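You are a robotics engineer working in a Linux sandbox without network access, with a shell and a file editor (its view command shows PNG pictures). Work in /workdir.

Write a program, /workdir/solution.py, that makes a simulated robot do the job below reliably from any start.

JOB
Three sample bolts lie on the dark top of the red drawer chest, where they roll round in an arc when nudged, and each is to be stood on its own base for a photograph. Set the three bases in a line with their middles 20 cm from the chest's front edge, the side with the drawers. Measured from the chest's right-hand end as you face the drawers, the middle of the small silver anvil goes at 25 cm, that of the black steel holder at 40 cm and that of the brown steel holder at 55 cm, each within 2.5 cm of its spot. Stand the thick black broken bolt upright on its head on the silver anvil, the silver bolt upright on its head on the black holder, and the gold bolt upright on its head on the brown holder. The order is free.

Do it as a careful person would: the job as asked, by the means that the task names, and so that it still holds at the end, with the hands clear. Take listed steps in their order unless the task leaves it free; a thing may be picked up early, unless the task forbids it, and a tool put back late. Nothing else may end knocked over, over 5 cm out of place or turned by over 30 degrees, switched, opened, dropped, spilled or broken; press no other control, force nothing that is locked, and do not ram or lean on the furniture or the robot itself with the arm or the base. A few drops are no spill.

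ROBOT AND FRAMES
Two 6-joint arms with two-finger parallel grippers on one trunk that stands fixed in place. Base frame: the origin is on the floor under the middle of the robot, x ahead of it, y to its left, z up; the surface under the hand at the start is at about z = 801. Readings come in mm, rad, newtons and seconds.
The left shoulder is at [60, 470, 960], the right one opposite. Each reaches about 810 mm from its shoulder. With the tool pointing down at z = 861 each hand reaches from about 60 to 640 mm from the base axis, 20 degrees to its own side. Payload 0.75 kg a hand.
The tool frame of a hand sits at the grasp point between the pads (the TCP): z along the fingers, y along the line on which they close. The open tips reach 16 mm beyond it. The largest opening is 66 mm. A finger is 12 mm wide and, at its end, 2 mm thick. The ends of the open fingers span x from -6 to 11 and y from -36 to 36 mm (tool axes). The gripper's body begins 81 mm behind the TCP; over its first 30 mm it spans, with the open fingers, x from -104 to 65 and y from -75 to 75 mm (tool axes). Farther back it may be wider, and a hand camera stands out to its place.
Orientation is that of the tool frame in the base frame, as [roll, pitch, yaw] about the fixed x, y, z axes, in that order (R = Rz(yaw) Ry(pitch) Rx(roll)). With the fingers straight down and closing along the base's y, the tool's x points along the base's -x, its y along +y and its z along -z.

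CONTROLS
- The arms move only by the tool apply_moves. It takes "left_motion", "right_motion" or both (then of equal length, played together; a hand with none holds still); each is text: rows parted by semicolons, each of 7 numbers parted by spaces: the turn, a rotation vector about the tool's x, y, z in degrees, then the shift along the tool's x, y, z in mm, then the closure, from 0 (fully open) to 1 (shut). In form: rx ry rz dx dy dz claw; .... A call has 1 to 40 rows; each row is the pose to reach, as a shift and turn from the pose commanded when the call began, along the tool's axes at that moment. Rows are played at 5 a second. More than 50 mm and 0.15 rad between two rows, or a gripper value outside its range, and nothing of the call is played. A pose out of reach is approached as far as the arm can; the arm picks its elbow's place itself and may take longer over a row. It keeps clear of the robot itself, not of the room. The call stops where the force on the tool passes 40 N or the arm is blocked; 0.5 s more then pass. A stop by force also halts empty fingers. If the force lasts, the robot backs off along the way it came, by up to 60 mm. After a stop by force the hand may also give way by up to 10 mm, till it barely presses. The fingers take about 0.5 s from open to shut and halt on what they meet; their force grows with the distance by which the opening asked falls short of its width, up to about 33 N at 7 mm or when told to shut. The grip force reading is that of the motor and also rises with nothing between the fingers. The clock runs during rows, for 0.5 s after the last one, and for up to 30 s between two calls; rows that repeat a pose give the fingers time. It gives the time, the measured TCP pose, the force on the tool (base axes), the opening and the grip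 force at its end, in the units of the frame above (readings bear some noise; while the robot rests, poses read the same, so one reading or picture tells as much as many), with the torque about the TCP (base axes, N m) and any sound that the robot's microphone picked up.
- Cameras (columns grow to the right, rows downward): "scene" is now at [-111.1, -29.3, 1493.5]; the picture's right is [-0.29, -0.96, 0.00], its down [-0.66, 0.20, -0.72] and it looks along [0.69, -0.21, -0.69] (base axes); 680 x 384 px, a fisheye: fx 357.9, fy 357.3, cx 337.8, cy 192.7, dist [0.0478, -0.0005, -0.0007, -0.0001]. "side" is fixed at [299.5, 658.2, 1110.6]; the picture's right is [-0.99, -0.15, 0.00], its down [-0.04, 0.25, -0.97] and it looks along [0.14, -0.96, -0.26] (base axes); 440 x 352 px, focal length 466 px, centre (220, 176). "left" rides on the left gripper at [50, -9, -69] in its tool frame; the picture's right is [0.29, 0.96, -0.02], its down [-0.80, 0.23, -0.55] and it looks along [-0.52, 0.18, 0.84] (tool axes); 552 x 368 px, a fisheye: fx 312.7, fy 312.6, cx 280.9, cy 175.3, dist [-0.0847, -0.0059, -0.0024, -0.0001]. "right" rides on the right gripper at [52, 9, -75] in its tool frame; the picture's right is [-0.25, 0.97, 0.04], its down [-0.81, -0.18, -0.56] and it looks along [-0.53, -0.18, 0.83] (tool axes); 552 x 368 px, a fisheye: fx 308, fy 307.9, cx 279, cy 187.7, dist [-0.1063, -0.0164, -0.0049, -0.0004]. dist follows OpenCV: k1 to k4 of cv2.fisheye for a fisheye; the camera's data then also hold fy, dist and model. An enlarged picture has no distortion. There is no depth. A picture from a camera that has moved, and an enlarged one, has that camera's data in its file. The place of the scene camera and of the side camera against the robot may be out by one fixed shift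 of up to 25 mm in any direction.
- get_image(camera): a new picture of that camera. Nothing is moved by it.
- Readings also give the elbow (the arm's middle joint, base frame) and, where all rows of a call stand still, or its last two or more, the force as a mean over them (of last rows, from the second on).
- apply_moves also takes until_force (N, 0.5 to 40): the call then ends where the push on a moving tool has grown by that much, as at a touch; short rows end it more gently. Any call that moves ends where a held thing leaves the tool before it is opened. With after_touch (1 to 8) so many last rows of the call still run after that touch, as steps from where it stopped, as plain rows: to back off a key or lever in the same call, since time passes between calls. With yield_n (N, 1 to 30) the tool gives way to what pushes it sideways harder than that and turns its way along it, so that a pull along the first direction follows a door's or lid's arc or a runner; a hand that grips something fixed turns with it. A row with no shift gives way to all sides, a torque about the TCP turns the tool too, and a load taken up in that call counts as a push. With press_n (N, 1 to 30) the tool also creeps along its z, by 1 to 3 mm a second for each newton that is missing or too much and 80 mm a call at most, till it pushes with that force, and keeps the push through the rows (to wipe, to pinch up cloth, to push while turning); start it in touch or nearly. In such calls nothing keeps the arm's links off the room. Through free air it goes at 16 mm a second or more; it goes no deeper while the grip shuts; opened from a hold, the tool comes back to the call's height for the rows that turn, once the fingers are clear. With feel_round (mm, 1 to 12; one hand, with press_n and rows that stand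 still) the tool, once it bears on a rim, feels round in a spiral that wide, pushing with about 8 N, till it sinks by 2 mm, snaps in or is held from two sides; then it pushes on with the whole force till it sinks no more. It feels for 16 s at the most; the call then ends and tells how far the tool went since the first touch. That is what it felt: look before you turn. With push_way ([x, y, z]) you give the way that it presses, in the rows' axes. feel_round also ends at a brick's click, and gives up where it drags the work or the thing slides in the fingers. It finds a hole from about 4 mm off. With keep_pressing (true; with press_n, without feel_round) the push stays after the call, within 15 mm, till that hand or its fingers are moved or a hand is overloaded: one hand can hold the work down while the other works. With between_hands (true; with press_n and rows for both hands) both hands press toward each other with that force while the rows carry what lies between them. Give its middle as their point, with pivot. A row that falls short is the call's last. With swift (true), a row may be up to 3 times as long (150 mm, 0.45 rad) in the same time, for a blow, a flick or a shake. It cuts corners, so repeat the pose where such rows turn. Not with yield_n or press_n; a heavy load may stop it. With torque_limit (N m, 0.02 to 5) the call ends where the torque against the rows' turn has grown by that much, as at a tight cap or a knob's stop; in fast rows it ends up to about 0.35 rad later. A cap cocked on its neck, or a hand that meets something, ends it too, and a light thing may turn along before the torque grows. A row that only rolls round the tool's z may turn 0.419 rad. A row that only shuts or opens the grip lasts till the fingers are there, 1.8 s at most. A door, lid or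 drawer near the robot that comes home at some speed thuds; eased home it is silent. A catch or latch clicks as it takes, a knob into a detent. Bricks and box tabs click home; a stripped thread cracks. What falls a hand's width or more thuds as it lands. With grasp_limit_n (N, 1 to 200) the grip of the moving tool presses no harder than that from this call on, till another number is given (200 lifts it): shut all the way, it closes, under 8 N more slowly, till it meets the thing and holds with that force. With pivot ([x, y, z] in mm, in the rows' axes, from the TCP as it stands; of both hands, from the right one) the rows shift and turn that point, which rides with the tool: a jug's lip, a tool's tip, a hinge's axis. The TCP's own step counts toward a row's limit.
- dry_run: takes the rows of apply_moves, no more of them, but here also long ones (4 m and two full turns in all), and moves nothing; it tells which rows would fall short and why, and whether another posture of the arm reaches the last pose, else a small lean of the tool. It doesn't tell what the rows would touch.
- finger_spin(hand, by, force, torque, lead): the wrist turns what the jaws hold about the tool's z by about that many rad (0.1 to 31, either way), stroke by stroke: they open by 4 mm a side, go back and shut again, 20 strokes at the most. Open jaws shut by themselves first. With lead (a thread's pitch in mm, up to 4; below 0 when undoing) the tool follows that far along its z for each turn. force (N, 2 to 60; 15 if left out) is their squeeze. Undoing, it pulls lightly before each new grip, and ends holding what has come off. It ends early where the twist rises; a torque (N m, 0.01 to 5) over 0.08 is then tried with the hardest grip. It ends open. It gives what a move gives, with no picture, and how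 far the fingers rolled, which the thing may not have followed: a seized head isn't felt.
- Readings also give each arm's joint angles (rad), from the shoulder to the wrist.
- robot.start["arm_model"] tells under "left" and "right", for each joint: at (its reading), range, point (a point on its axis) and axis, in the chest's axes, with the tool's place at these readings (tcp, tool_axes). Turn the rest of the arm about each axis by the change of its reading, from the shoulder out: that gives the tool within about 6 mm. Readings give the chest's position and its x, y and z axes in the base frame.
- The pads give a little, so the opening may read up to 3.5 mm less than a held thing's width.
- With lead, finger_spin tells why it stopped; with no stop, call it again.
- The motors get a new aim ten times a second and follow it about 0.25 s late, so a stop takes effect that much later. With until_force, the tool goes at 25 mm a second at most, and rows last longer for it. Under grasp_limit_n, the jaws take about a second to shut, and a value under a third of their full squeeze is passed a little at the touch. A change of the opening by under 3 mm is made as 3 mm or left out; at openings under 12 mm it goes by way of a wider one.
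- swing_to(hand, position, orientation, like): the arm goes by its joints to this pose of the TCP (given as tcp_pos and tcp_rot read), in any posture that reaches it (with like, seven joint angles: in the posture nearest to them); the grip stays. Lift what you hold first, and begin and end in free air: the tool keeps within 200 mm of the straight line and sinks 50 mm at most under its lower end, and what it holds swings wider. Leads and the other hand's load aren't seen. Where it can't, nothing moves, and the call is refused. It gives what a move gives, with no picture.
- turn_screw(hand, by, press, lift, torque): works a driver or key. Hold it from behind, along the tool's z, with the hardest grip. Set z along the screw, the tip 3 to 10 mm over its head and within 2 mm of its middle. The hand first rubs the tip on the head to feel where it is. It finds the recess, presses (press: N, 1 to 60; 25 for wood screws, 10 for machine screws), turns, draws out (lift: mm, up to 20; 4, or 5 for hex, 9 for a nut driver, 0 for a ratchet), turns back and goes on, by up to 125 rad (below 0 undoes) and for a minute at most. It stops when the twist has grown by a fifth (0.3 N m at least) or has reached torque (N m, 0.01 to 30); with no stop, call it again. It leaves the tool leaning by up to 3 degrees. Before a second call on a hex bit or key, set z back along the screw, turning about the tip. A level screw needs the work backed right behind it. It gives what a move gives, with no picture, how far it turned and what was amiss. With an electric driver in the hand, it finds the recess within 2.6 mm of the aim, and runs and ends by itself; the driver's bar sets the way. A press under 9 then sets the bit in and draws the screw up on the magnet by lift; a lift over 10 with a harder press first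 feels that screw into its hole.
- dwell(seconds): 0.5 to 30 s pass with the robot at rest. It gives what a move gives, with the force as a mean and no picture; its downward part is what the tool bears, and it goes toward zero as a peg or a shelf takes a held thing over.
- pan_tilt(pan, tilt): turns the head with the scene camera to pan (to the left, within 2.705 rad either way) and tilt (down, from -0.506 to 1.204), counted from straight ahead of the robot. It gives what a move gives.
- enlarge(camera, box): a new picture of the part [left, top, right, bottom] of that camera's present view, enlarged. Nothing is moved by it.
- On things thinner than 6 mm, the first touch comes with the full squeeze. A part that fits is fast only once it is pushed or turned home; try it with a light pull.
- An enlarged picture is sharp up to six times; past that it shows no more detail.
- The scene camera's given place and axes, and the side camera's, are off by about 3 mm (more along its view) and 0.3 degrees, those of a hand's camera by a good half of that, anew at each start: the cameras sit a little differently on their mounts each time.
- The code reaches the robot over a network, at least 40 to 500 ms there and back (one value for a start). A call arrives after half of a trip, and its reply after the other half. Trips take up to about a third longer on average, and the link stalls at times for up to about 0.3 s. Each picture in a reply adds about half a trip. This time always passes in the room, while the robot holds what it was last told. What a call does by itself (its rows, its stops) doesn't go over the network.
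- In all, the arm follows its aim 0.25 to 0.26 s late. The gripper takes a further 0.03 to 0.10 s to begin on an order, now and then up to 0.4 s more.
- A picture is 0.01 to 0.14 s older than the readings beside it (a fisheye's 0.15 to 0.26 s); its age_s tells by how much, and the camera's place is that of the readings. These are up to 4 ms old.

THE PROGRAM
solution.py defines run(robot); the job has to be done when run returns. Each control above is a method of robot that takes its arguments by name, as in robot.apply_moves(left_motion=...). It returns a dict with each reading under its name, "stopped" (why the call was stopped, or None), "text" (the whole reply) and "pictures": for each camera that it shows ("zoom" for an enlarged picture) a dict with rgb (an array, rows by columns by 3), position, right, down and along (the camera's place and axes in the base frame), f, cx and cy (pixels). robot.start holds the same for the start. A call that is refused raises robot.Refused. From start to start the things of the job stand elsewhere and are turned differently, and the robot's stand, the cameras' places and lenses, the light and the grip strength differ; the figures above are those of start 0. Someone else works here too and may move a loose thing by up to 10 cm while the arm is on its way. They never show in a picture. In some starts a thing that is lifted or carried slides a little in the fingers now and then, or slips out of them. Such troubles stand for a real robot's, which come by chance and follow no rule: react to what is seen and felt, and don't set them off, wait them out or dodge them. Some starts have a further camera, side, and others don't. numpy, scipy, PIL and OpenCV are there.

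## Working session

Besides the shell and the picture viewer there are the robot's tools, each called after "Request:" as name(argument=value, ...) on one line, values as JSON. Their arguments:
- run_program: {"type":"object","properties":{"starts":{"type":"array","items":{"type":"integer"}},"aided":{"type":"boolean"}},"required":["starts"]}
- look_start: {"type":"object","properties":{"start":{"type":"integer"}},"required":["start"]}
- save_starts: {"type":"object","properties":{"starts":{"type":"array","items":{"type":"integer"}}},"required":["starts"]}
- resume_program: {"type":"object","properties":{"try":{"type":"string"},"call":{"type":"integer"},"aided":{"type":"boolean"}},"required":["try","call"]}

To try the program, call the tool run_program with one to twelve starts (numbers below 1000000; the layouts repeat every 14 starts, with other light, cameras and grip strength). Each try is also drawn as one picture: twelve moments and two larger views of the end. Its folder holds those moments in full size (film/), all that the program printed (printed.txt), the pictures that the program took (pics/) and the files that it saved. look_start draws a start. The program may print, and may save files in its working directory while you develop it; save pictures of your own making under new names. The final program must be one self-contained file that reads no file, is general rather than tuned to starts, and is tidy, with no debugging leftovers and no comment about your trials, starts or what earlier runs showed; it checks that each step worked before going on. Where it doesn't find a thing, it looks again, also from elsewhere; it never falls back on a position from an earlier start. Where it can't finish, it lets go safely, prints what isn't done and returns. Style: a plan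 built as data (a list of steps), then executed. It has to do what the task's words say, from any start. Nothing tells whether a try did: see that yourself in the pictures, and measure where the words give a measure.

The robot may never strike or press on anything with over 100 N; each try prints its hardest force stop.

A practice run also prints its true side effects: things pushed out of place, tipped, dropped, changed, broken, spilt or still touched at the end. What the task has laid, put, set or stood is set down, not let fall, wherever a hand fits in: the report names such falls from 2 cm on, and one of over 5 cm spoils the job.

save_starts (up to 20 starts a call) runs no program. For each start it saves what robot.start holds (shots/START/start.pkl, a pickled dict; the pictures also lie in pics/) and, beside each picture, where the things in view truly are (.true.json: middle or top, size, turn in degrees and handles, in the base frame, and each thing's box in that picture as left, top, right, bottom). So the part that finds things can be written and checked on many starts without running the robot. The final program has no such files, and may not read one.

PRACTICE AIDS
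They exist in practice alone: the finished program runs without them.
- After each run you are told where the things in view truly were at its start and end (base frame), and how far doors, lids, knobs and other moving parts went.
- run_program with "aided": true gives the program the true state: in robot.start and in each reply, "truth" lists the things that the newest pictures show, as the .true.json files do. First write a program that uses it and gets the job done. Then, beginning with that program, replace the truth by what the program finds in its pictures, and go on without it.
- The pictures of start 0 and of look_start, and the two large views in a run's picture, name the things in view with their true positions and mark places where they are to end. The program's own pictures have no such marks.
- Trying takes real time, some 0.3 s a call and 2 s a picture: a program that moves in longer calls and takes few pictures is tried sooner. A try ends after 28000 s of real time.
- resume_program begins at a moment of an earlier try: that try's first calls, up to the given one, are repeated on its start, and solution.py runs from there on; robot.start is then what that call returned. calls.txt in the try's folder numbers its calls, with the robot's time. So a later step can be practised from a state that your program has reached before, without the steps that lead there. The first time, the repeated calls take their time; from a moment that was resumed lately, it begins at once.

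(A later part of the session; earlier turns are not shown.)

View /workdir/m1.png

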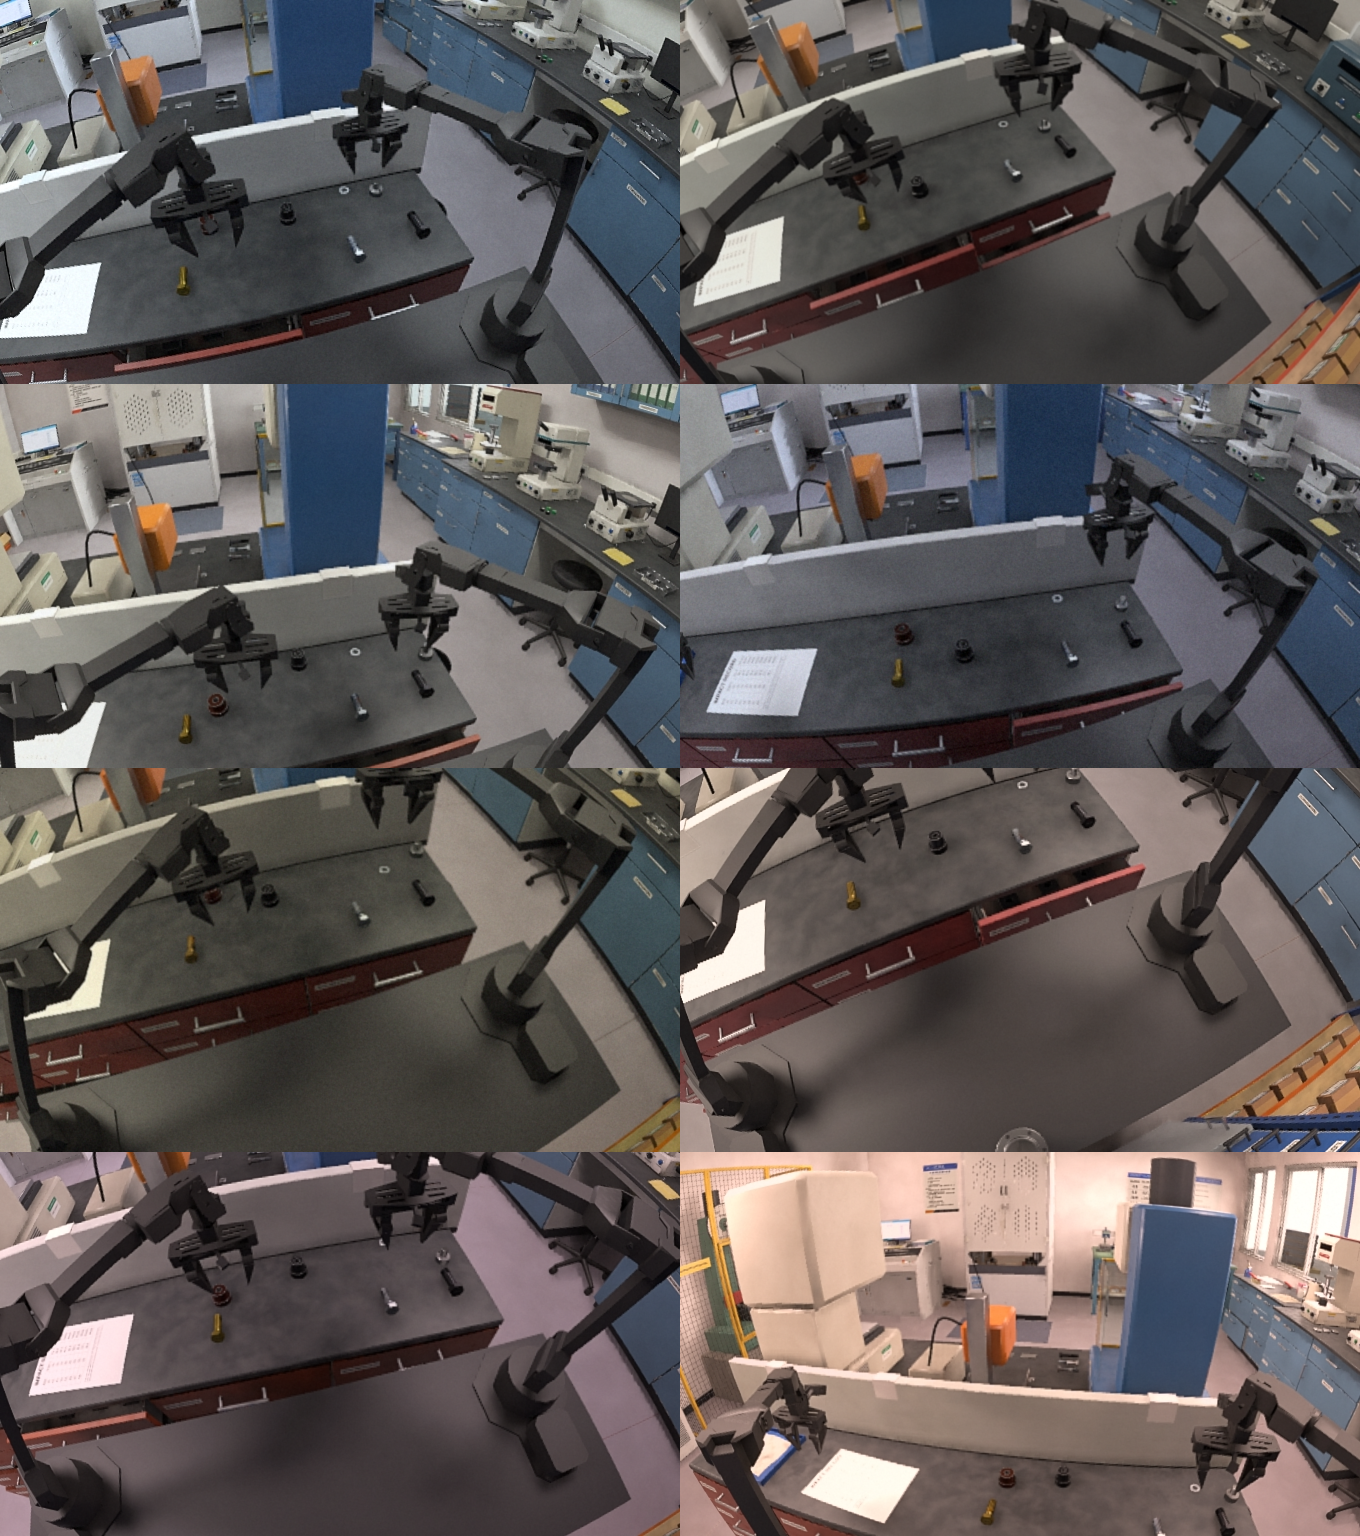

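```bash
cd /workdir; python3 -c "
from PIL import Image
o=Image.new('RGB',(552*2+440,368*3))
for i,s in enumerate([0,2,9]):
    o.paste(Image.open(f'shots/{s}/pics/000_left.png'),(0,i*368))
    o.paste(Image.open(f'shots/{s}/pics/000_right.png'),(552,i*368))
    o.paste(Image.open(f'shots/{s}/pics/000_side.png'),(1104,i*368))
o.save('m1.png')
"
python3 - <<'E'
import pickle,numpy as np
np.set_printoptions(precision=3,suppress=True,linewidth=200)
from scipy.spatial.transform import Rotation as R
for s in range(20):
    d=pickle.load(open(f'/workdir/shots/{s}/start.pkl','rb'))
    out=[s]
    for h in('left','right'):
        p=d['pictures'][h]; Rm=R.from_euler('xyz',d[h+'_tcp_rot']).as_matrix()
        out+= [(Rm.T@(p['position']-d[h+'_tcp_pos'])).round(0), Rm.T@p['along'], p['f']]
    print(*out, d['pictures']['scene']['position'], d['pictures']['scene']['f'], d['pictures'].get('side',{}).get('position'))
E
```

```text
0 [ 50. -10. -69.] [-0.52   0.176  0.836] 312.7 [ 52.  10. -74.] [-0.53  -0.176  0.829] 308.0 [-111.1  -29.3 1493.5] 357.9 [ 299.5  658.2 1110.6]
1 [ 54.  -9. -73.] [-0.555  0.091  0.827] 320.4 [ 44.  15. -71.] [-0.583 -0.134  0.801] 320.3 [-125.2  -37.  1479. ] 327.3 [ 571.6 -893.6 1196.5]
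2 [ 51. -16. -71.] [-0.541  0.213  0.813] 308.0 [ 51.  17. -73.] [-0.605 -0.209  0.768] 309.2 [ -99.7  -21.  1511.6] 347.1 [ 193.6 -909.2 1129.4]
3 [ 53. -11. -74.] [-0.631  0.195  0.751] 304.7 [ 53.  21. -74.] [-0.571 -0.169  0.803] 290.4 [-107.4  -30.7 1500.4] 350.9 [ 582.8 -973.6 1143.5]
4 [ 49. -17. -74.] [-0.522  0.101  0.847] 293.1 [ 44.  18. -69.] [-0.591 -0.164  0.79 ] 303.5 [-126.1  -31.1 1475.5] 366.7 [  308.2 -1013.9  1189.7]
5 [ 50. -14. -74.] [-0.572  0.21   0.793] 300.2 [ 52.  21. -74.] [-0.564 -0.177  0.807] 301.6 [-146.2  -26.9 1457.9] 354.4 [ 513.2 -974.6 1222.9]
6 [ 50. -12. -73.] [-0.605  0.091  0.791] 309.5 [ 53.  13. -72.] [-0.605 -0.123  0.787] 300.9 [-127.6  -21.  1470.6] 353.7 [ 311.3  678.7 1116.6]
7 [ 52. -16. -76.] [-0.579  0.085  0.811] 293.1 [ 46.  10. -73.] [-0.616 -0.115  0.779] 301.4 [ -93.9   20.7 1529.7] 346.4 [ -30.9 1040.9 1140.3]
8 [ 43. -13. -70.] [-0.562  0.097  0.822] 321.5 [ 52.  14. -70.] [-0.611 -0.208  0.764] 333.0 [ -92.3   -7.6 1529.7] 341.9 [-279.7 -586.2 1314.9]
9 [ 44. -15. -72.] [-0.516  0.158  0.842] 295.6 [ 53.  13. -70.] [-0.574 -0.185  0.798] 303.9 [-122.   -31.8 1480.1] 332.9 [ 531.3  672.8 1284.5]
10 [ 48. -11. -71.] [-0.624  0.169  0.763] 318.3 [ 56.  14. -74.] [-0.615 -0.161  0.772] 287.3 [-152.9  -35.9 1456.9] 354.1 [ 488.  -827.5 1269. ]
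11 [ 45. -11. -70.] [-0.52   0.162  0.839] 298.2 [ 54.  15. -72.] [-0.591 -0.23   0.773] 291.4 [-135.5  -39.1 1470.1] 349.1 [  182.6 -1179.6  1309. ]
12 [ 52.  -9. -70.] [-0.643  0.116  0.757] 309.4 [ 49.  16. -72.] [-0.638 -0.171  0.751] 295.0 [ -96.    -2.6 1516.1] 359.3 [ 123.1 -833.8 1177.2]
13 [ 47. -12. -75.] [-0.586  0.098  0.804] 322.4 [ 52.  19. -71.] [-0.637 -0.171  0.751] 302.5 [-135.3   -2.8 1461.7] 328.6 [  72.8 -841.5 1197.4]
14 [ 52. -15. -71.] [-0.637  0.098  0.764] 297.8 [ 44.  13. -70.] [-0.616 -0.099  0.782] 296.0 [-131.1   -6.3 1465.3] 338.7 [ 327.1 -866.7 1236.6]
15 [ 55. -13. -73.] [-0.515  0.119  0.849] 319.2 [ 49.   8. -68.] [-0.573 -0.152  0.806] 296.4 [-122.7  -21.1 1475.7] 333.9 [ 309.  1008.3 1302.5]
16 [ 51. -17. -70.] [-0.544  0.095  0.834] 306.4 [ 50.  15. -72.] [-0.553 -0.084  0.829] 324.4 [-139.9  -34.3 1464.6] 361.3 [ 552.  -840.1 1315.3]
17 [ 53.  -9. -71.] [-0.585  0.188  0.789] 300.5 [ 54.  11. -74.] [-0.571 -0.166  0.804] 336.8 [-104.5  -46.4 1520.6] 341.8 [ 329.9  628.8 1267.9]
18 [ 50.  -9. -75.] [-0.514  0.173  0.84 ] 324.4 [ 52.  17. -73.] [-0.569 -0.142  0.81 ] 322.8 [-101.3  -27.5 1511. ] 362.1 [ 534.9  657.2 1153.1]
19 [ 48. -19. -74.] [-0.597  0.176  0.783] 299.1 [ 52.  15. -73.] [-0.629 -0.217  0.747] 325.5 [-112.6  -61.2 1520.5] 344.6 [ 652.2 -968.4 1134.7]
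```

View /workdir/m1.png

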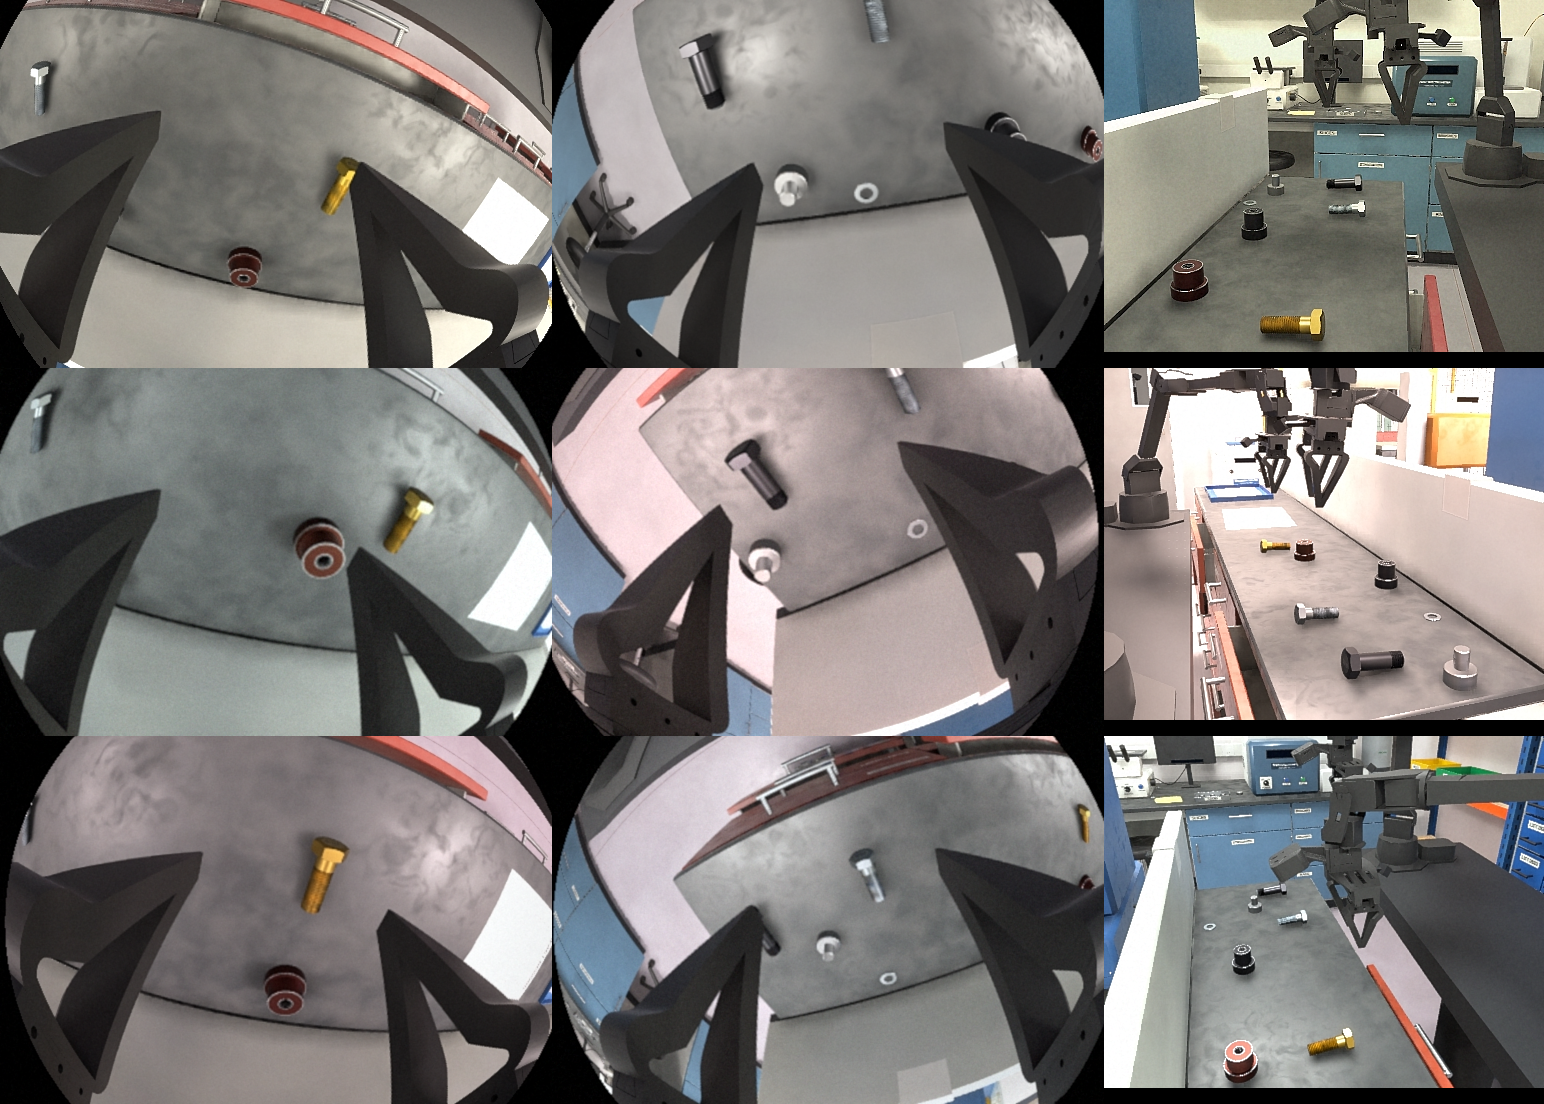

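```bash
cd /workdir; cat > solution.py <<'E'
import numpy as np, pickle, time
from scipy.spatial.transform import Rotation as Rot
LOG=[]
def run(robot):
    def call(name,**k):
        t=time.time()
        try:
            r=getattr(robot,name)(**k)
        except robot.Refused as e:
            print('REFUSED',name,k,e); return None
        LOG.append((name,k,r))
        print('##',name,k,list(r.keys()),list(r.get('pictures',{})),round(time.time()-t,1))
        print(r['text'][:900])
        return r
    LOG.append(('start',{},robot.start))
    call('swing_to',hand='left',position=[330,520,1050],orientation=[np.pi,0,np.pi])
    call('swing_to',hand='right',position=[250,-700,1050],orientation=[np.pi,0,np.pi])
    call('pan_tilt',pan=-0.2,tilt=0.85)
    call('get_image',camera='scene')
    call('enlarge',camera='scene',box=[170,100,510,292])
    call('enlarge',camera='scene',box=[340,130,453,194])
    call('enlarge',camera='scene',box=[380,130,440,190])
    call('swing_to',hand='right',position=[400,-300,1000],orientation=[np.pi,0,np.pi])
    call('apply_moves',right_motion='0 0 0 0 0 20 0; 0 0 0 0 0 40 0')
    call('get_image',camera='right')
    call('enlarge',camera='right',box=[138,0,414,184])
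    call('dry_run',right_motion='0 0 0 -300 0 20 0; 0 0 0 -500 0 40 0')
    call('dwell',seconds=0.5)
    pickle.dump(LOG,open('log.pkl','wb'))
E
```

```text
(no output)
```

Request:
run_program(starts=[0], aided=true)

```text
start 0: the program ran to its end; ended at 11 s after 13 calls; force stops 0; side effects: none; picture: runs/002_start0/film.png
truly, at the start (base frame, mm): threaded bolt holder middle [531.0, -103.0, 825.0], turned 28.0 degrees; fixture chest top top [435.0, 382.0, 801.0], turned -90.0 degrees; m-twenty hex bolt middle [379.0, -238.0, 814.0], turned -90.0 degrees; small spare anvil middle [557.0, -362.0, 823.0], turned 145.0 degrees; broken bolt middle [404.0, -418.0, 817.0], turned -90.0 degrees; threaded bolt holder middle [559.0, 108.0, 821.0], turned -151.0 degrees; m-twenty hex bolt middle [400.0, 182.0, 814.0], turned -90.0 degrees; m-sixteen washer middle [594.0, -280.0, 803.0], turned -88.0 degrees; m-twenty wedges drawer middle [372.0, -293.0, 682.0], slid to 0.0 (shut 0.0, open 240.0); m-sixteen wedges drawer middle [327.0, 158.0, 682.0], slid to 47.1 (shut 0.0, open 240.0); wedge test plate middle [344.0, 52.0, 658.0], turned -90.0 degrees; wedge test plate middle [337.0, 159.0, 656.0], turned -90.0 degrees
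truly, at the end (base frame, mm): threaded bolt holder middle [531.0, -103.0, 825.0], turned 28.0 degrees; fixture chest top top [435.0, 382.0, 801.0], turned -90.0 degrees; m-twenty hex bolt middle [379.0, -238.0, 814.0], turned -90.0 degrees; small spare anvil middle [557.0, -362.0, 823.0], turned 145.0 degrees; broken bolt middle [404.0, -418.0, 817.0], turned -90.0 degrees; threaded bolt holder middle [559.0, 108.0, 821.0], turned -151.0 degrees; m-twenty hex bolt middle [400.0, 182.0, 814.0], turned -90.0 degrees; m-sixteen washer middle [594.0, -280.0, 803.0], turned -88.0 degrees; impact record sheet middle [426.0, 582.0, 802.0], its own corners [[310.0, 442.0, 802.0], [520.0, 426.0, 801.0], [542.0, 722.0, 802.0], [332.0, 738.0, 802.0]], 100% lying open; m-twenty wedges drawer middle [372.0, -293.0, 682.0], slid to 0.0 (shut 0.0, open 240.0); m-twelve wedges drawer middle [376.0, 607.0, 682.0], slid to 0.0 (shut 0.0, open 240.0); m-twenty holders drawer middle [372.0, -293.0, 544.0], slid to 0.0 (shut 0.0, open 240.0)
truly, parts that move: m-twenty wedges drawer slides from 0 (shut) to 240 (open) mm: 0 at the start, 0 to 0 on the way, 0 at the end; m-sixteen wedges drawer slides from 0 (shut) to 240 (open) mm: 47.1 at the start, 47.1 to 47.1 on the way, 47.1 at the end; m-twelve wedges drawer slides from 0 (shut) to 240 (open) mm: 0 at the start, 0 to 0 on the way, 0 at the end; m-twenty holders drawer slides from 0 (shut) to 240 (open) mm: 0 at the start, 0 to 0 on the way, 0 at the end
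 5.8]
left_moment: [-0.1, 0.35, 0.03]
left_width: 66.0
left_finger_force: 0.0
left_joint angles: [-0.182, -0.255, 0.0, 1.901, 0.0, 1.52, -0.182]
left_elbow: [42.2, 467.2, 1265.2]
right_tcp_pos: [399.3, -300.6, 959.5]
right_tcp_rot: [-3.138, -0.004, -3.14]
right_ft_force: [1.1, 0.0, 6.5]
right_moment: [-0.22, 0.32, 0.02]
right_width: 66.0
right_finger_force: 0.0
right_joint angles: [0.464, 0.119, 0.0, 1.763, -0.002, 1.265, 0.461]
right_elbow: [145.1, -428.0, 1251.1]
right joints allow a turn about the tool's z of: [2.443, -3.491]
chest position: [-0.0, 0.1, 960.1]
chest axes: [[1.0, 0.0, 0.0], [0.0, 1.0, 0.0], [0.0, 0.0, 1.0]]
head pan, tilt: [-0.201, 0.848]
## get_image {'camera': 'right'} ['stopped', 'text', 'taken', 'truth', 'pictures'] ['right'] 1.2
taken
## enlarge {'camera': 'right', 'box': [138, 0, 414, 184]} ['stopped', 'text', '1.40 times; it has an f, cx and cy of its own', 'truth', 'pictures'] ['zoom'] 1.0
1.40 times; it has an f, cx and cy of its own
## dry_run {'right_motion': '0 0 0 -300 0 20 0; 0 0 0 -500 0 40 0'} ['stopped', 'text', 'right hand would fall short', 'truth', 'pictures'] [] 0.3
right hand would fall short: row 1, 2 (row 1: the arm is stretched; short by 88.0 mm and 0.0 rad; no clear posture reaches the last pose from here)
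## dwell {'seconds': 0.5} ['stopped', 'text', 't', 'left_tcp_pos', 'left_tcp_rot', 'left_ft_force', 'left_mean force', 'left_moment', 'left_width', 'left_finger_force', 'left_joint angles', 'left_elbow', 'right_tcp_pos', 'right_tcp_rot', 'right_ft_force', 'right_mean force', 'right_moment', 'right_width', 'right_finger_force', 'right_joint angles', 'right_elbow', 'chest position', 'chest axes', 'head pan, tilt', 'truth', 'pictures'] [] 1.4
t: 11.3
left_tcp_pos: [331.8, 519.6, 1043.2]
left_tcp_rot: [-3.136, -0.025, -3.14]
left_ft_force: [11.4, 1.4, 5.2]
left_mean force: [12.46, 1.42, 5.32]
left_moment: [-0.12, 0.33, 0.03]
left_width: 66.0
left_finger_force: 0.1
left_joint angles: [-0.182, -0.255, 0.0, 1.901, 0.0, 1.52, -0.182]
left_elbow: [42.2, 467.2, 1265.2]
right_tcp_pos: [399.0, -300.5, 958.3]
right_tcp_rot: [-3.138, -0.004, -3.14]
right_ft_force: [2.2, 0.1, 5.9]
right_mean force: [1.62, 0.34, 6.24]
right_moment: [-0.24, 0.38, 0.03]
right_width: 66.0
right_finger_force: 0.1
right_joint angles: [0.464, 0.119, 0.0, 1.766, -0.002, 1.264, 0.461]
right_elbow: [145.1, -428.0, 1251.1]
chest position: [-0.0, 0.1, 960.1]
chest axes: [[1.0, 0.0, 0.0], [0.0, 1.0, 0.0], [0.0, 0.0, 1.0]]
head pan, tilt: [-0.201, 0.848]
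```

```bash
cd /workdir; ls -R runs/002_start0; cat runs/002_start0/calls.txt; grep -E "^##|tcp_|^t:|force" runs/002_start0/printed.txt | cut -c1-200 | head -90
```

```text
runs/002_start0:
calls.txt
film
film.png
log.pkl
pics
printed.txt
solution.py

runs/002_start0/film:
00_0s.png
01_0s.png
02_6s.png
03_6s.png
04_6s.png
05_6s.png
06_6s.png
07_11s.png
08_11s.png
09_11s.png
10_11s.png
11_11s.png

runs/002_start0/pics:
000_left.json
000_left.png
000_right.json
000_right.png
000_scene.json
000_scene.png
000_side.json
000_side.png
005_scene.json
005_scene.png
006_zoom.json
006_zoom.png
007_zoom.json
007_zoom.png
008_zoom.json
008_zoom.png
011_right.json
011_right.png
012_zoom.json
012_zoom.png
1 2.2 s swing_to
2 4.5 s swing_to
3 5.8 s pan_tilt
4 5.9 s get_image
5 6.1 s enlarge
6 6.2 s enlarge
7 6.4 s enlarge
8 8.8 s swing_to
9 9.8 s apply_moves
10 9.9 s get_image
11 10.1 s enlarge
12 10.2 s dry_run
13 11.3 s dwell
## swing_to {'hand': 'left', 'position': [330, 520, 1050], 'orientation': [3.141592653589793, 0, 3.141592653589793]} ['stopped', 'text', 't', 'left_tcp_pos', 'left_tcp_rot', 'left_ft_force', 'left_mom
t: 2.2
left_tcp_pos: [332.0, 519.3, 1043.4]
left_tcp_rot: [-3.136, -0.025, -3.142]
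left_ft_force: [12.2, 0.9, 5.6]
left_finger_force: 0.2
right_tcp_pos: [426.8, -278.3, 1031.7]
right_tcp_rot: [-3.136, -0.007, -3.14]
right_ft_force: [5.9, 3.0, 3.5]
right_finger_force: 0.1
## swing_to {'hand': 'right', 'position': [250, -700, 1050], 'orientation': [3.141592653589793, 0, 3.141592653589793]} ['stopped', 'text', 't', 'left_tcp_pos', 'left_tcp_rot', 'left_ft_force', 'left_m
t: 4.5
left_tcp_pos: [331.8, 519.6, 1043.2]
left_tcp_rot: [-3.136, -0.025, -3.142]
left_ft_force: [11.8, -0.1, 5.4]
left_finger_force: 0.2
right_tcp_pos: [252.0, -700.3, 1041.5]
right_tcp_rot: [3.115, -0.019, -3.141]
right_ft_force: [9.6, -9.8, 4.5]
right_finger_force: 0.0
## pan_tilt {'pan': -0.2, 'tilt': 0.85} ['stopped', 'text', 't', 'left_tcp_pos', 'left_tcp_rot', 'left_ft_force', 'left_moment', 'left_width', 'left_finger_force', 'left_joint angles', 'left_elbow', '
t: 5.8
left_tcp_pos: [331.8, 519.6, 1043.2]
left_tcp_rot: [-3.136, -0.025, -3.142]
left_ft_force: [12.0, 0.9, 4.4]
left_finger_force: 0.0
right_tcp_pos: [251.7, -700.4, 1041.4]
right_tcp_rot: [3.115, -0.019, -3.141]
right_ft_force: [9.5, -10.4, 5.0]
right_finger_force: 0.1
## get_image {'camera': 'scene'} ['stopped', 'text', 'taken', 'truth', 'pictures'] ['scene'] 1.9
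## enlarge {'camera': 'scene', 'box': [170, 100, 510, 292]} ['stopped', 'text', '1.83 times; it has an f, cx and cy of its own', 'truth', 'pictures'] ['zoom'] 1.2
## enlarge {'camera': 'scene', 'box': [340, 130, 453, 194]} ['stopped', 'text', '5.79 times; it has an f, cx and cy of its own', 'truth', 'pictures'] ['zoom'] 1.0
## enlarge {'camera': 'scene', 'box': [380, 130, 440, 190]} ['stopped', 'text', '7.09 times; it has an f, cx and cy of its own', 'truth', 'pictures'] ['zoom'] 1.1
## swing_to {'hand': 'right', 'position': [400, -300, 1000], 'orientation': [3.141592653589793, 0, 3.141592653589793]} ['stopped', 'text', 't', 'left_tcp_pos', 'left_tcp_rot', 'left_ft_force', 'left_m
t: 8.8
left_tcp_pos: [331.7, 519.6, 1043.2]
left_tcp_rot: [-3.136, -0.025, -3.14]
left_ft_force: [12.6, 1.7, 4.5]
left_finger_force: 0.1
right_tcp_pos: [396.9, -303.6, 996.1]
right_tcp_rot: [-3.131, -0.016, -3.14]
right_ft_force: [-10.5, -5.7, -2.4]
right_finger_force: 0.0
## apply_moves {'right_motion': '0 0 0 0 0 20 0; 0 0 0 0 0 40 0'} ['stopped', 'text', 't', 'left_tcp_pos', 'left_tcp_rot', 'left_ft_force', 'left_moment', 'left_width', 'left_finger_force', 'left_join
t: 9.8
left_tcp_pos: [331.8, 519.6, 1043.2]
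left_tcp_rot: [-3.136, -0.025, -3.14]
left_ft_force: [12.5, 1.0, 5.8]
left_finger_force: 0.0
right_tcp_pos: [399.3, -300.6, 959.5]
right_tcp_rot: [-3.138, -0.004, -3.14]
right_ft_force: [1.1, 0.0, 6.5]
right_finger_force: 0.0
## get_image {'camera': 'right'} ['stopped', 'text', 'taken', 'truth', 'pictures'] ['right'] 1.2
## enlarge {'camera': 'right', 'box': [138, 0, 414, 184]} ['stopped', 'text', '1.40 times; it has an f, cx and cy of its own', 'truth', 'pictures'] ['zoom'] 1.0
## dry_run {'right_motion': '0 0 0 -300 0 20 0; 0 0 0 -500 0 40 0'} ['stopped', 'text', 'right hand would fall short', 'truth', 'pictures'] [] 0.3
## dwell {'seconds': 0.5} ['stopped', 'text', 't', 'left_tcp_pos', 'left_tcp_rot', 'left_ft_force', 'left_mean force', 'left_moment', 'left_width', 'left_finger_force', 'left_joint angles', 'left_elbo
t: 11.3
left_tcp_pos: [331.8, 519.6, 1043.2]
left_tcp_rot: [-3.136, -0.025, -3.14]
left_ft_force: [11.4, 1.4, 5.2]
left_mean force: [12.46, 1.42, 5.32]
left_finger_force: 0.1
right_tcp_pos: [399.0, -300.5, 958.3]
right_tcp_rot: [-3.138, -0.004, -3.14]
right_ft_force: [2.2, 0.1, 5.9]
right_mean force: [1.62, 0.34, 6.24]
right_finger_force: 0.1
```

View /workdir/runs/002_start0/film.png

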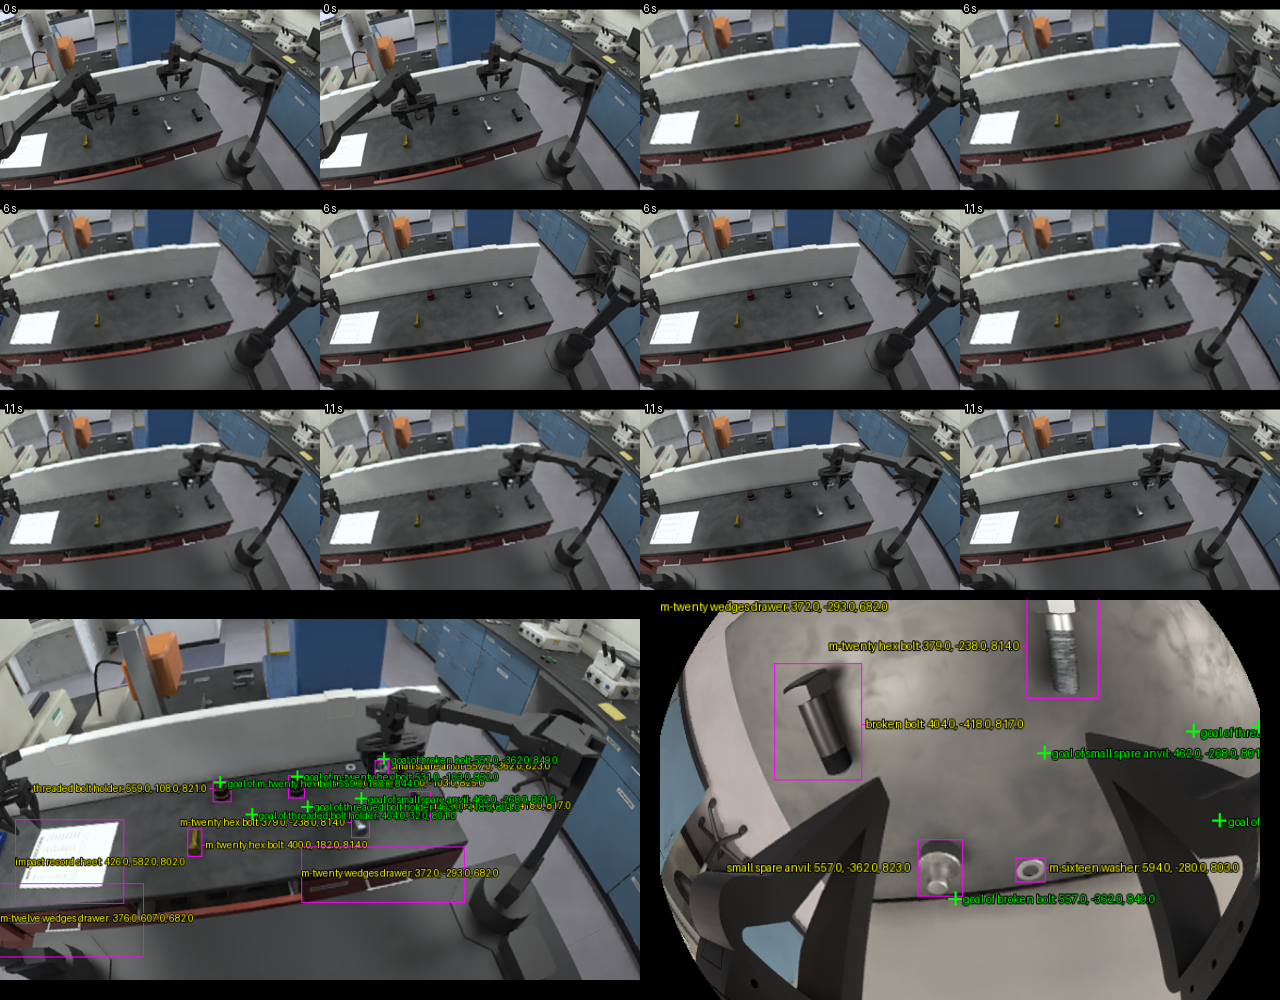

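```bash
cd /workdir; cat > mont.py <<'E'
import sys
from PIL import Image
def mont(files,cols,out='m1.png',scale=1):
    ims=[Image.open(f).convert('RGB') if isinstance(f,str) else Image.fromarray(f) for f in files]
    W=max(i.size[0] for i in ims);H=max(i.size[1] for i in ims)
    o=Image.new('RGB',(W*cols,H*((len(ims)+cols-1)//cols)))
    for i,m in enumerate(ims): o.paste(m,((i%cols)*W,(i//cols)*H))
    if scale!=1: o=o.resize((int(o.size[0]*scale),int(o.size[1]*scale)),Image.LANCZOS)
    o.save(out); return [i.size for i in ims]
if __name__=='__main__':
    print(mont(sys.argv[3:],int(sys.argv[1]),scale=float(sys.argv[2])))
E
cd runs/002_start0/pics; for f in 005_scene 006_zoom 007_zoom 008_zoom 011_right 012_zoom; do cat $f.json; echo; done; cd /workdir; python3 mont.py 2 1 runs/002_start0/pics/{005_scene,006_zoom,007_zoom,008_zoom,011_right,012_zoom}.png
```

```text
{"position": [-114.2, -18.9, 1485.2], "right": [-0.1997, -0.9799, 0.0], "down": [-0.7353, 0.1498, -0.661], "along": [0.6476, -0.132, -0.7504], "f": 357.9, "cx": 337.8, "cy": 192.7, "fy": 357.3, "dist": [0.0478, -0.0005, -0.0007, -0.0001], "model": "fisheye", "age_s": 0.239}
{"position": [-114.2, -18.9, 1485.2], "right": [-0.1997, -0.9799, 0.0], "down": [-0.7353, 0.1498, -0.6609], "along": [0.6476, -0.132, -0.7504], "f": 653.2, "cx": 334.9, "cy": 333.0, "age_s": 0.232}
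{"position": [-114.2, -18.9, 1485.2], "right": [-0.1997, -0.9799, 0.0], "down": [-0.7353, 0.1498, -0.6609], "along": [0.6476, -0.132, -0.7504], "f": 2070.8, "cx": -13.1, "cy": 524.9, "age_s": 0.225}
{"position": [-114.2, -18.9, 1485.2], "right": [-0.1997, -0.9799, 0.0], "down": [-0.7353, 0.1498, -0.6609], "along": [0.6476, -0.132, -0.7504], "f": 2536.7, "cx": -184.3, "cy": 579.6, "age_s": 0.227}
{"position": [348.0, -290.8, 1033.0], "right": [0.2477, 0.9675, -0.0501], "down": [0.8124, -0.1792, 0.5548], "along": [0.5279, -0.1782, -0.8305], "f": 308.0, "cx": 279.0, "cy": 187.7, "fy": 307.9, "dist": [-0.1063, -0.0164, -0.0049, -0.0004], "model": "fisheye", "age_s": 0.204}
{"position": [347.9, -290.9, 1032.6], "right": [0.2477, 0.9675, -0.0503], "down": [0.8126, -0.1792, 0.5547], "along": [0.5277, -0.1782, -0.8305], "f": 431.7, "cx": 284.0, "cy": 467.7, "age_s": 0.206}
[(680, 384), (680, 680), (680, 680), (680, 680), (552, 368), (552, 552)]
```

View /workdir/m1.png

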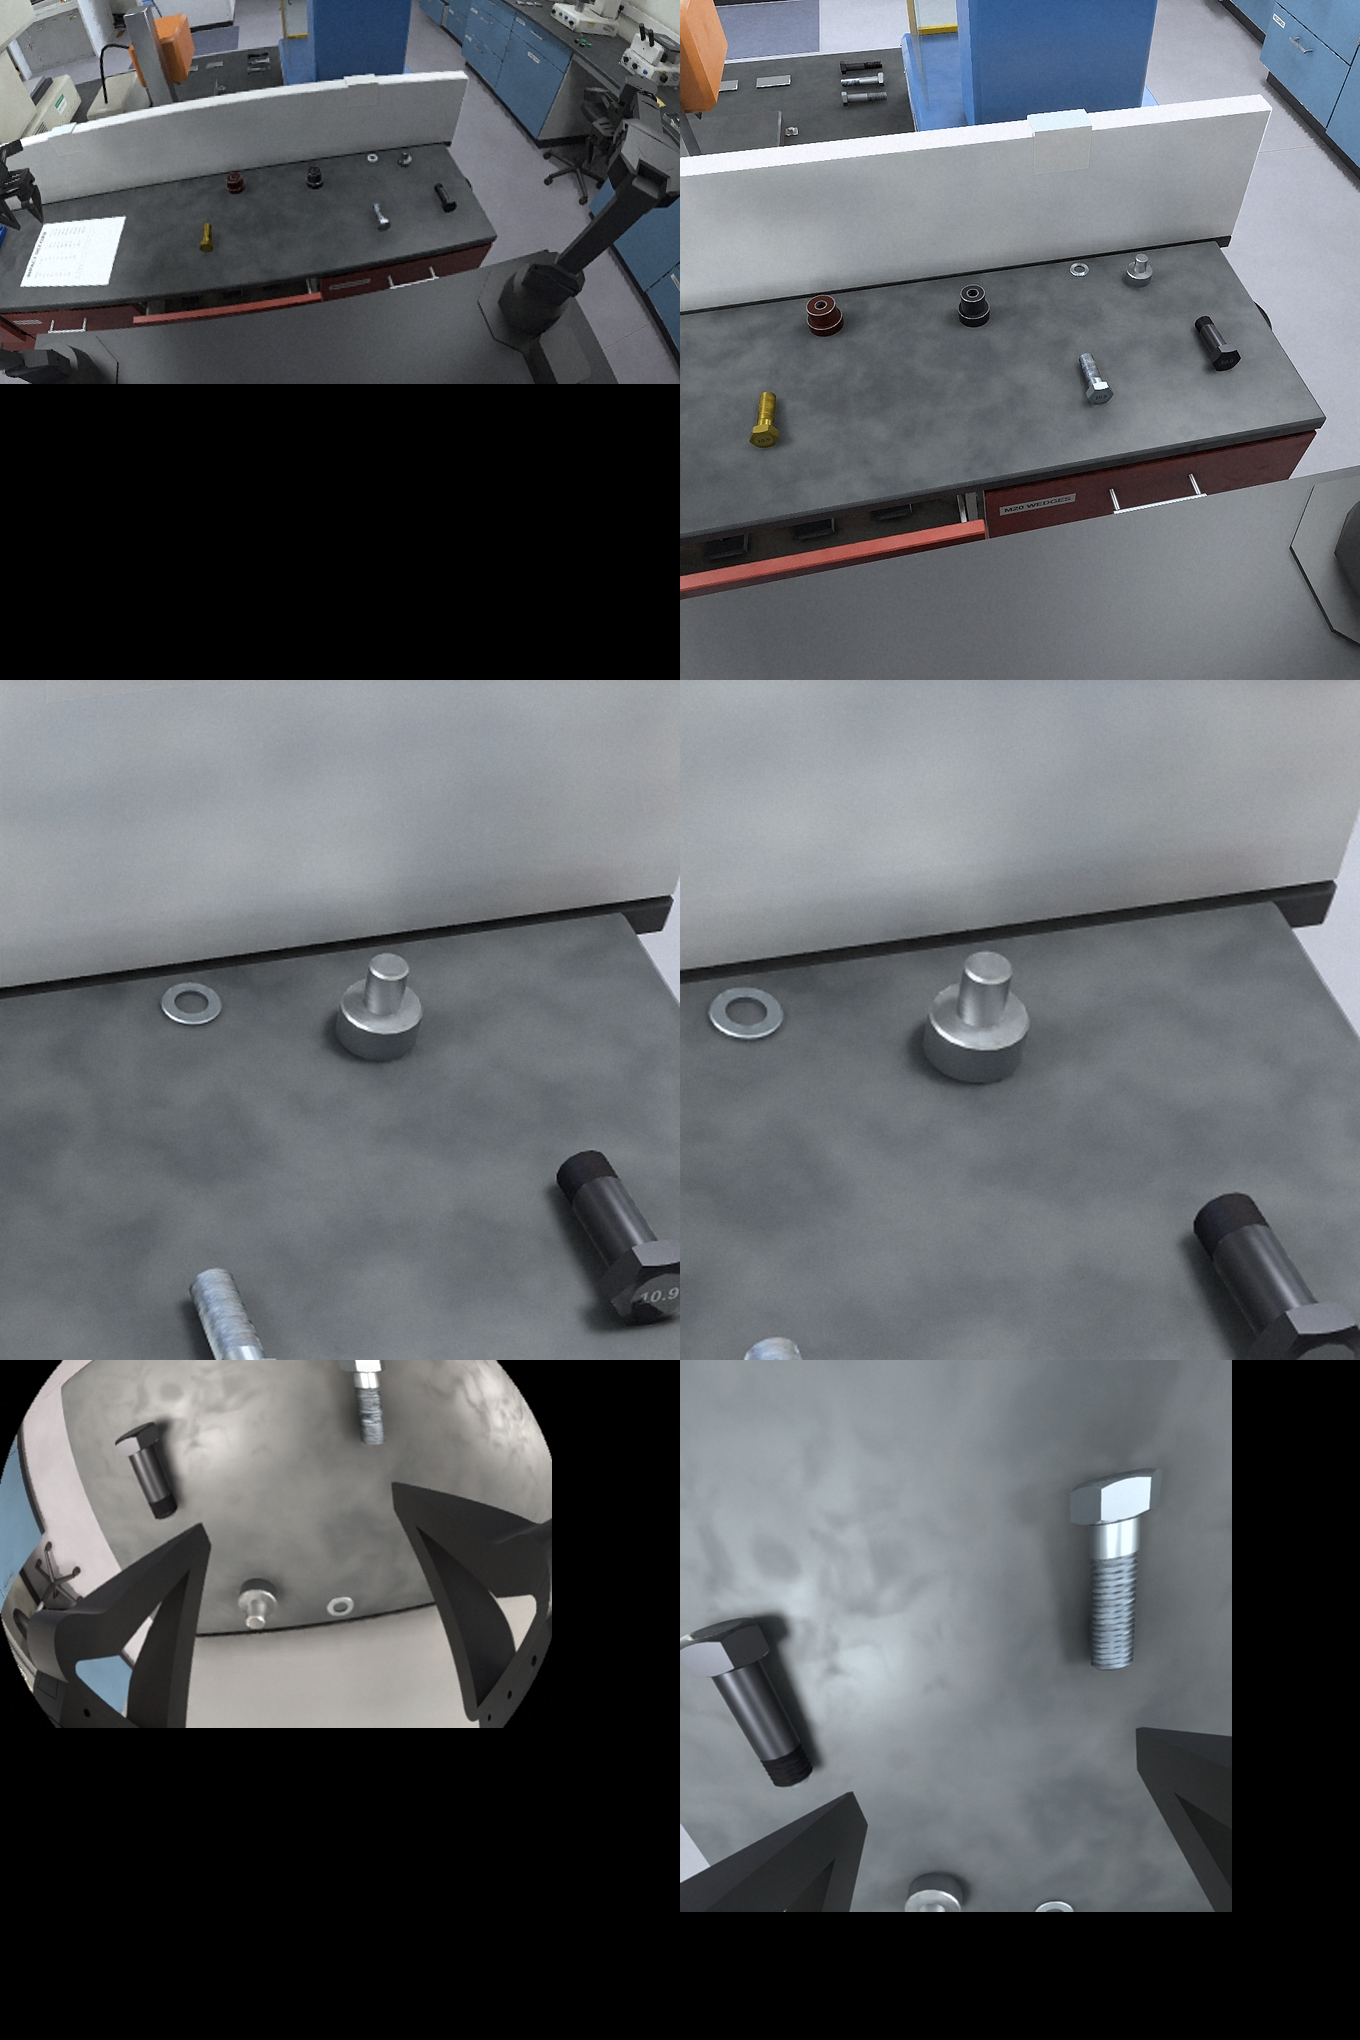

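```bash
cd /workdir; cat > explib.py <<'E'
import numpy as np, pickle, time
from scipy.spatial.transform import Rotation as Rot, Slerp
LOG=[]
def project(p,X):
    X=np.asarray(X,float)-p['position']
    x,y,z=X@p['right'],X@p['down'],X@p['along']
    if 'dist' in p:
        r=np.hypot(x,y)+1e-9; th=np.arctan2(r,z); k=p['dist']
        s=th*(1+k[0]*th**2+k[1]*th**4+k[2]*th**6+k[3]*th**8)/r
    else: s=1/z
    return np.stack([p['cx']+p['f']*x*s,p['cy']+p.get('fy',p['f'])*y*s],-1)
def tool(yaw,elev,roll=0):
    return (Rot.from_euler('z',yaw,degrees=True)*Rot.from_euler('y',90+elev,degrees=True)*Rot.from_euler('z',roll,degrees=True)).as_matrix()
class X:
    def __init__(s,robot):
        s.robot=robot; s.cmd={}; s.claw={'left':0,'right':0}; s.last=robot.start
        LOG.append(('start',{},robot.start,robot.start))
    def call(s,name,**k):
        try: r=getattr(s.robot,name)(**k)
        except s.robot.Refused as e:
            print('REFUSED',name,k,e); return None
        if 't' in r: s.last=r
        LOG.append((name,k,r,{a:b for a,b in s.last.items() if a!='pictures'}))
        if r['stopped']: print('STOPPED',name,r['stopped'])
        return r
    def pose(s,h): return np.array(s.last[h+'_tcp_pos']),Rot.from_euler('xyz',s.last[h+'_tcp_rot']).as_matrix()
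    def rep(s,h,tag):
        p,R=s.pose(h); c,C=s.cmd[h]
        print(tag,h,'t',s.last['t'],'cmd',c.round(1),'err',(p-c).round(1),Rot.from_matrix(R@C.T).as_rotvec(degrees=True).round(2),'F',s.last[h+'_ft_force'],'w',s.last[h+'_width'],s.last[h+'_finger_force'])
    def swing(s,h,p,R):
        r=s.call('swing_to',hand=h,position=[float(a) for a in p],orientation=[float(a) for a in Rot.from_matrix(R).as_euler('xyz')])
        if r: s.cmd[h]=(np.array(p,float),R); s.rep(h,'swing')
    def move(s,h,p,R=None,claw=None,step=25,hold=0,**k):
        p0,R0=s.cmd[h]; R=R0 if R is None else R; p=np.array(p,float)
        if claw is not None: s.claw[h]=claw
        d=R0.T@(p-p0); w=Rot.from_matrix(R0.T@R).as_rotvec()
        n=int(max(1,np.ceil(np.linalg.norm(d)/step),np.ceil(np.linalg.norm(w)/0.1)))
        rows=[list(np.degrees(w)*i/n)+list(d*i/n)+[s.claw[h]] for i in list(range(1,n+1))+[n]*hold]
        r=s.call('apply_moves',**{h+'_motion':';'.join(' '.join('%.4f'%a for a in r) for r in rows)},**k)
        s.cmd[h]=(p,R); s.rep(h,'move'); return r
    def pic(s,c): return s.call('get_image',camera=c)['pictures'][c]
    def zoom(s,c,box): 
        r=s.call('enlarge',camera=c,box=[int(round(b)) for b in box]); return r and r['pictures']['zoom']
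    def save(s): pickle.dump(LOG,open('log.pkl','wb'))
def named(truth):
    o={}
    for t in truth:
        n=t['name']
        if n=='threaded bolt holder': o['black' if t['size'][2]>t['size'][0] else 'brown']=t
        elif n=='small spare anvil': o['anvil']=t
        elif n=='broken bolt': o['broken']=t
        elif n=='m-twenty hex bolt' and t['centre'][0]<750: o['gold' if t['centre'][1]>-30 else 'silver']=t
        elif n=='m-sixteen washer': o['washer']=t
        elif n=='fixture chest top': o['top']=t
    return o
E
cat explib.py > solution.py; cat >> solution.py <<'E'
def run(robot):
    x=X(robot)
    x.swing('left',[330,520,1050],tool(0,90)); x.swing('right',[250,-700,1050],tool(0,90))
    x.call('pan_tilt',pan=-0.2,tilt=0.85)
    r=x.call('get_image',camera='scene'); sc=r['pictures']['scene']; T=named(r['truth'])
    x.zoom('scene',[150,100,530,292])
    x.zoom('scene',[150,110,350,310]); x.zoom('scene',[330,90,530,290])
    for n in('anvil','black','brown','broken','silver','gold'):
        u=project(sc,T[n]['centre']); x.zoom('scene',[u[0]-50,u[1]-50,u[0]+50,u[1]+50])
    z=T['top']['top'][2]
    def shot(h):
        x.pic(h); x.zoom(h,[40,20,512,348])
    for h,bolts,bases in(('right',['broken','silver'],['anvil','black']),('left',['gold'],['brown'])):
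        sh=np.array([60,470 if h=='left' else -470])
        x.swing(h,[350,sh[1]*0.6,1000],tool(0,90))
        for b in bolts:
            c=np.array(T[b]['centre'])
            x.move(h,[c[0],c[1],z+150],tool(0,90)); shot(h)
            x.move(h,[c[0],c[1],z+110],tool(0,110)); shot(h)
            x.move(h,[c[0],c[1],z+70],tool(0,110)); shot(h)
            if 'side' in robot.start['pictures']:
                u=project(robot.start['pictures']['side'],[c[0]+30,c[1],z+150]); x.zoom('side',np.clip([u[0]-90,u[1]-90,u[0]+90,u[1]+90],0,[440,352,440,352]))
            x.move(h,[c[0],c[1],z+150],tool(0,90))
        for b in bases:
            c=np.array(T[b]['centre']); yaw=np.degrees(np.arctan2(*(c[:2]-sh)[::-1]))*0.7
            d=np.array([np.cos(np.radians(yaw)),np.sin(np.radians(yaw)),0])
            c[2]=z
            x.move(h,c-70*d+[0,0,140],tool(yaw,50)); shot(h)
            x.move(h,c-30*d+[0,0,85],tool(yaw,50)); shot(h)
            x.move(h,c-20*d+[0,0,110],tool(yaw,25)); shot(h)
            x.move(h,c+[0,0,90],tool(yaw,25)); shot(h)
            u=project(sc,c-60*d+[0,0,120]); x.zoom('scene',[u[0]-70,u[1]-70,u[0]+70,u[1]+70])
            x.move(h,c-70*d+[0,0,140],tool(yaw,50))
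        x.move(h,[350,sh[1]*0.6,1000],tool(0,90))
        x.swing(h,[330,520,1050] if h=='left' else [250,-700,1050],tool(0,90))
    x.save()
E
```

```text
(no output)
```

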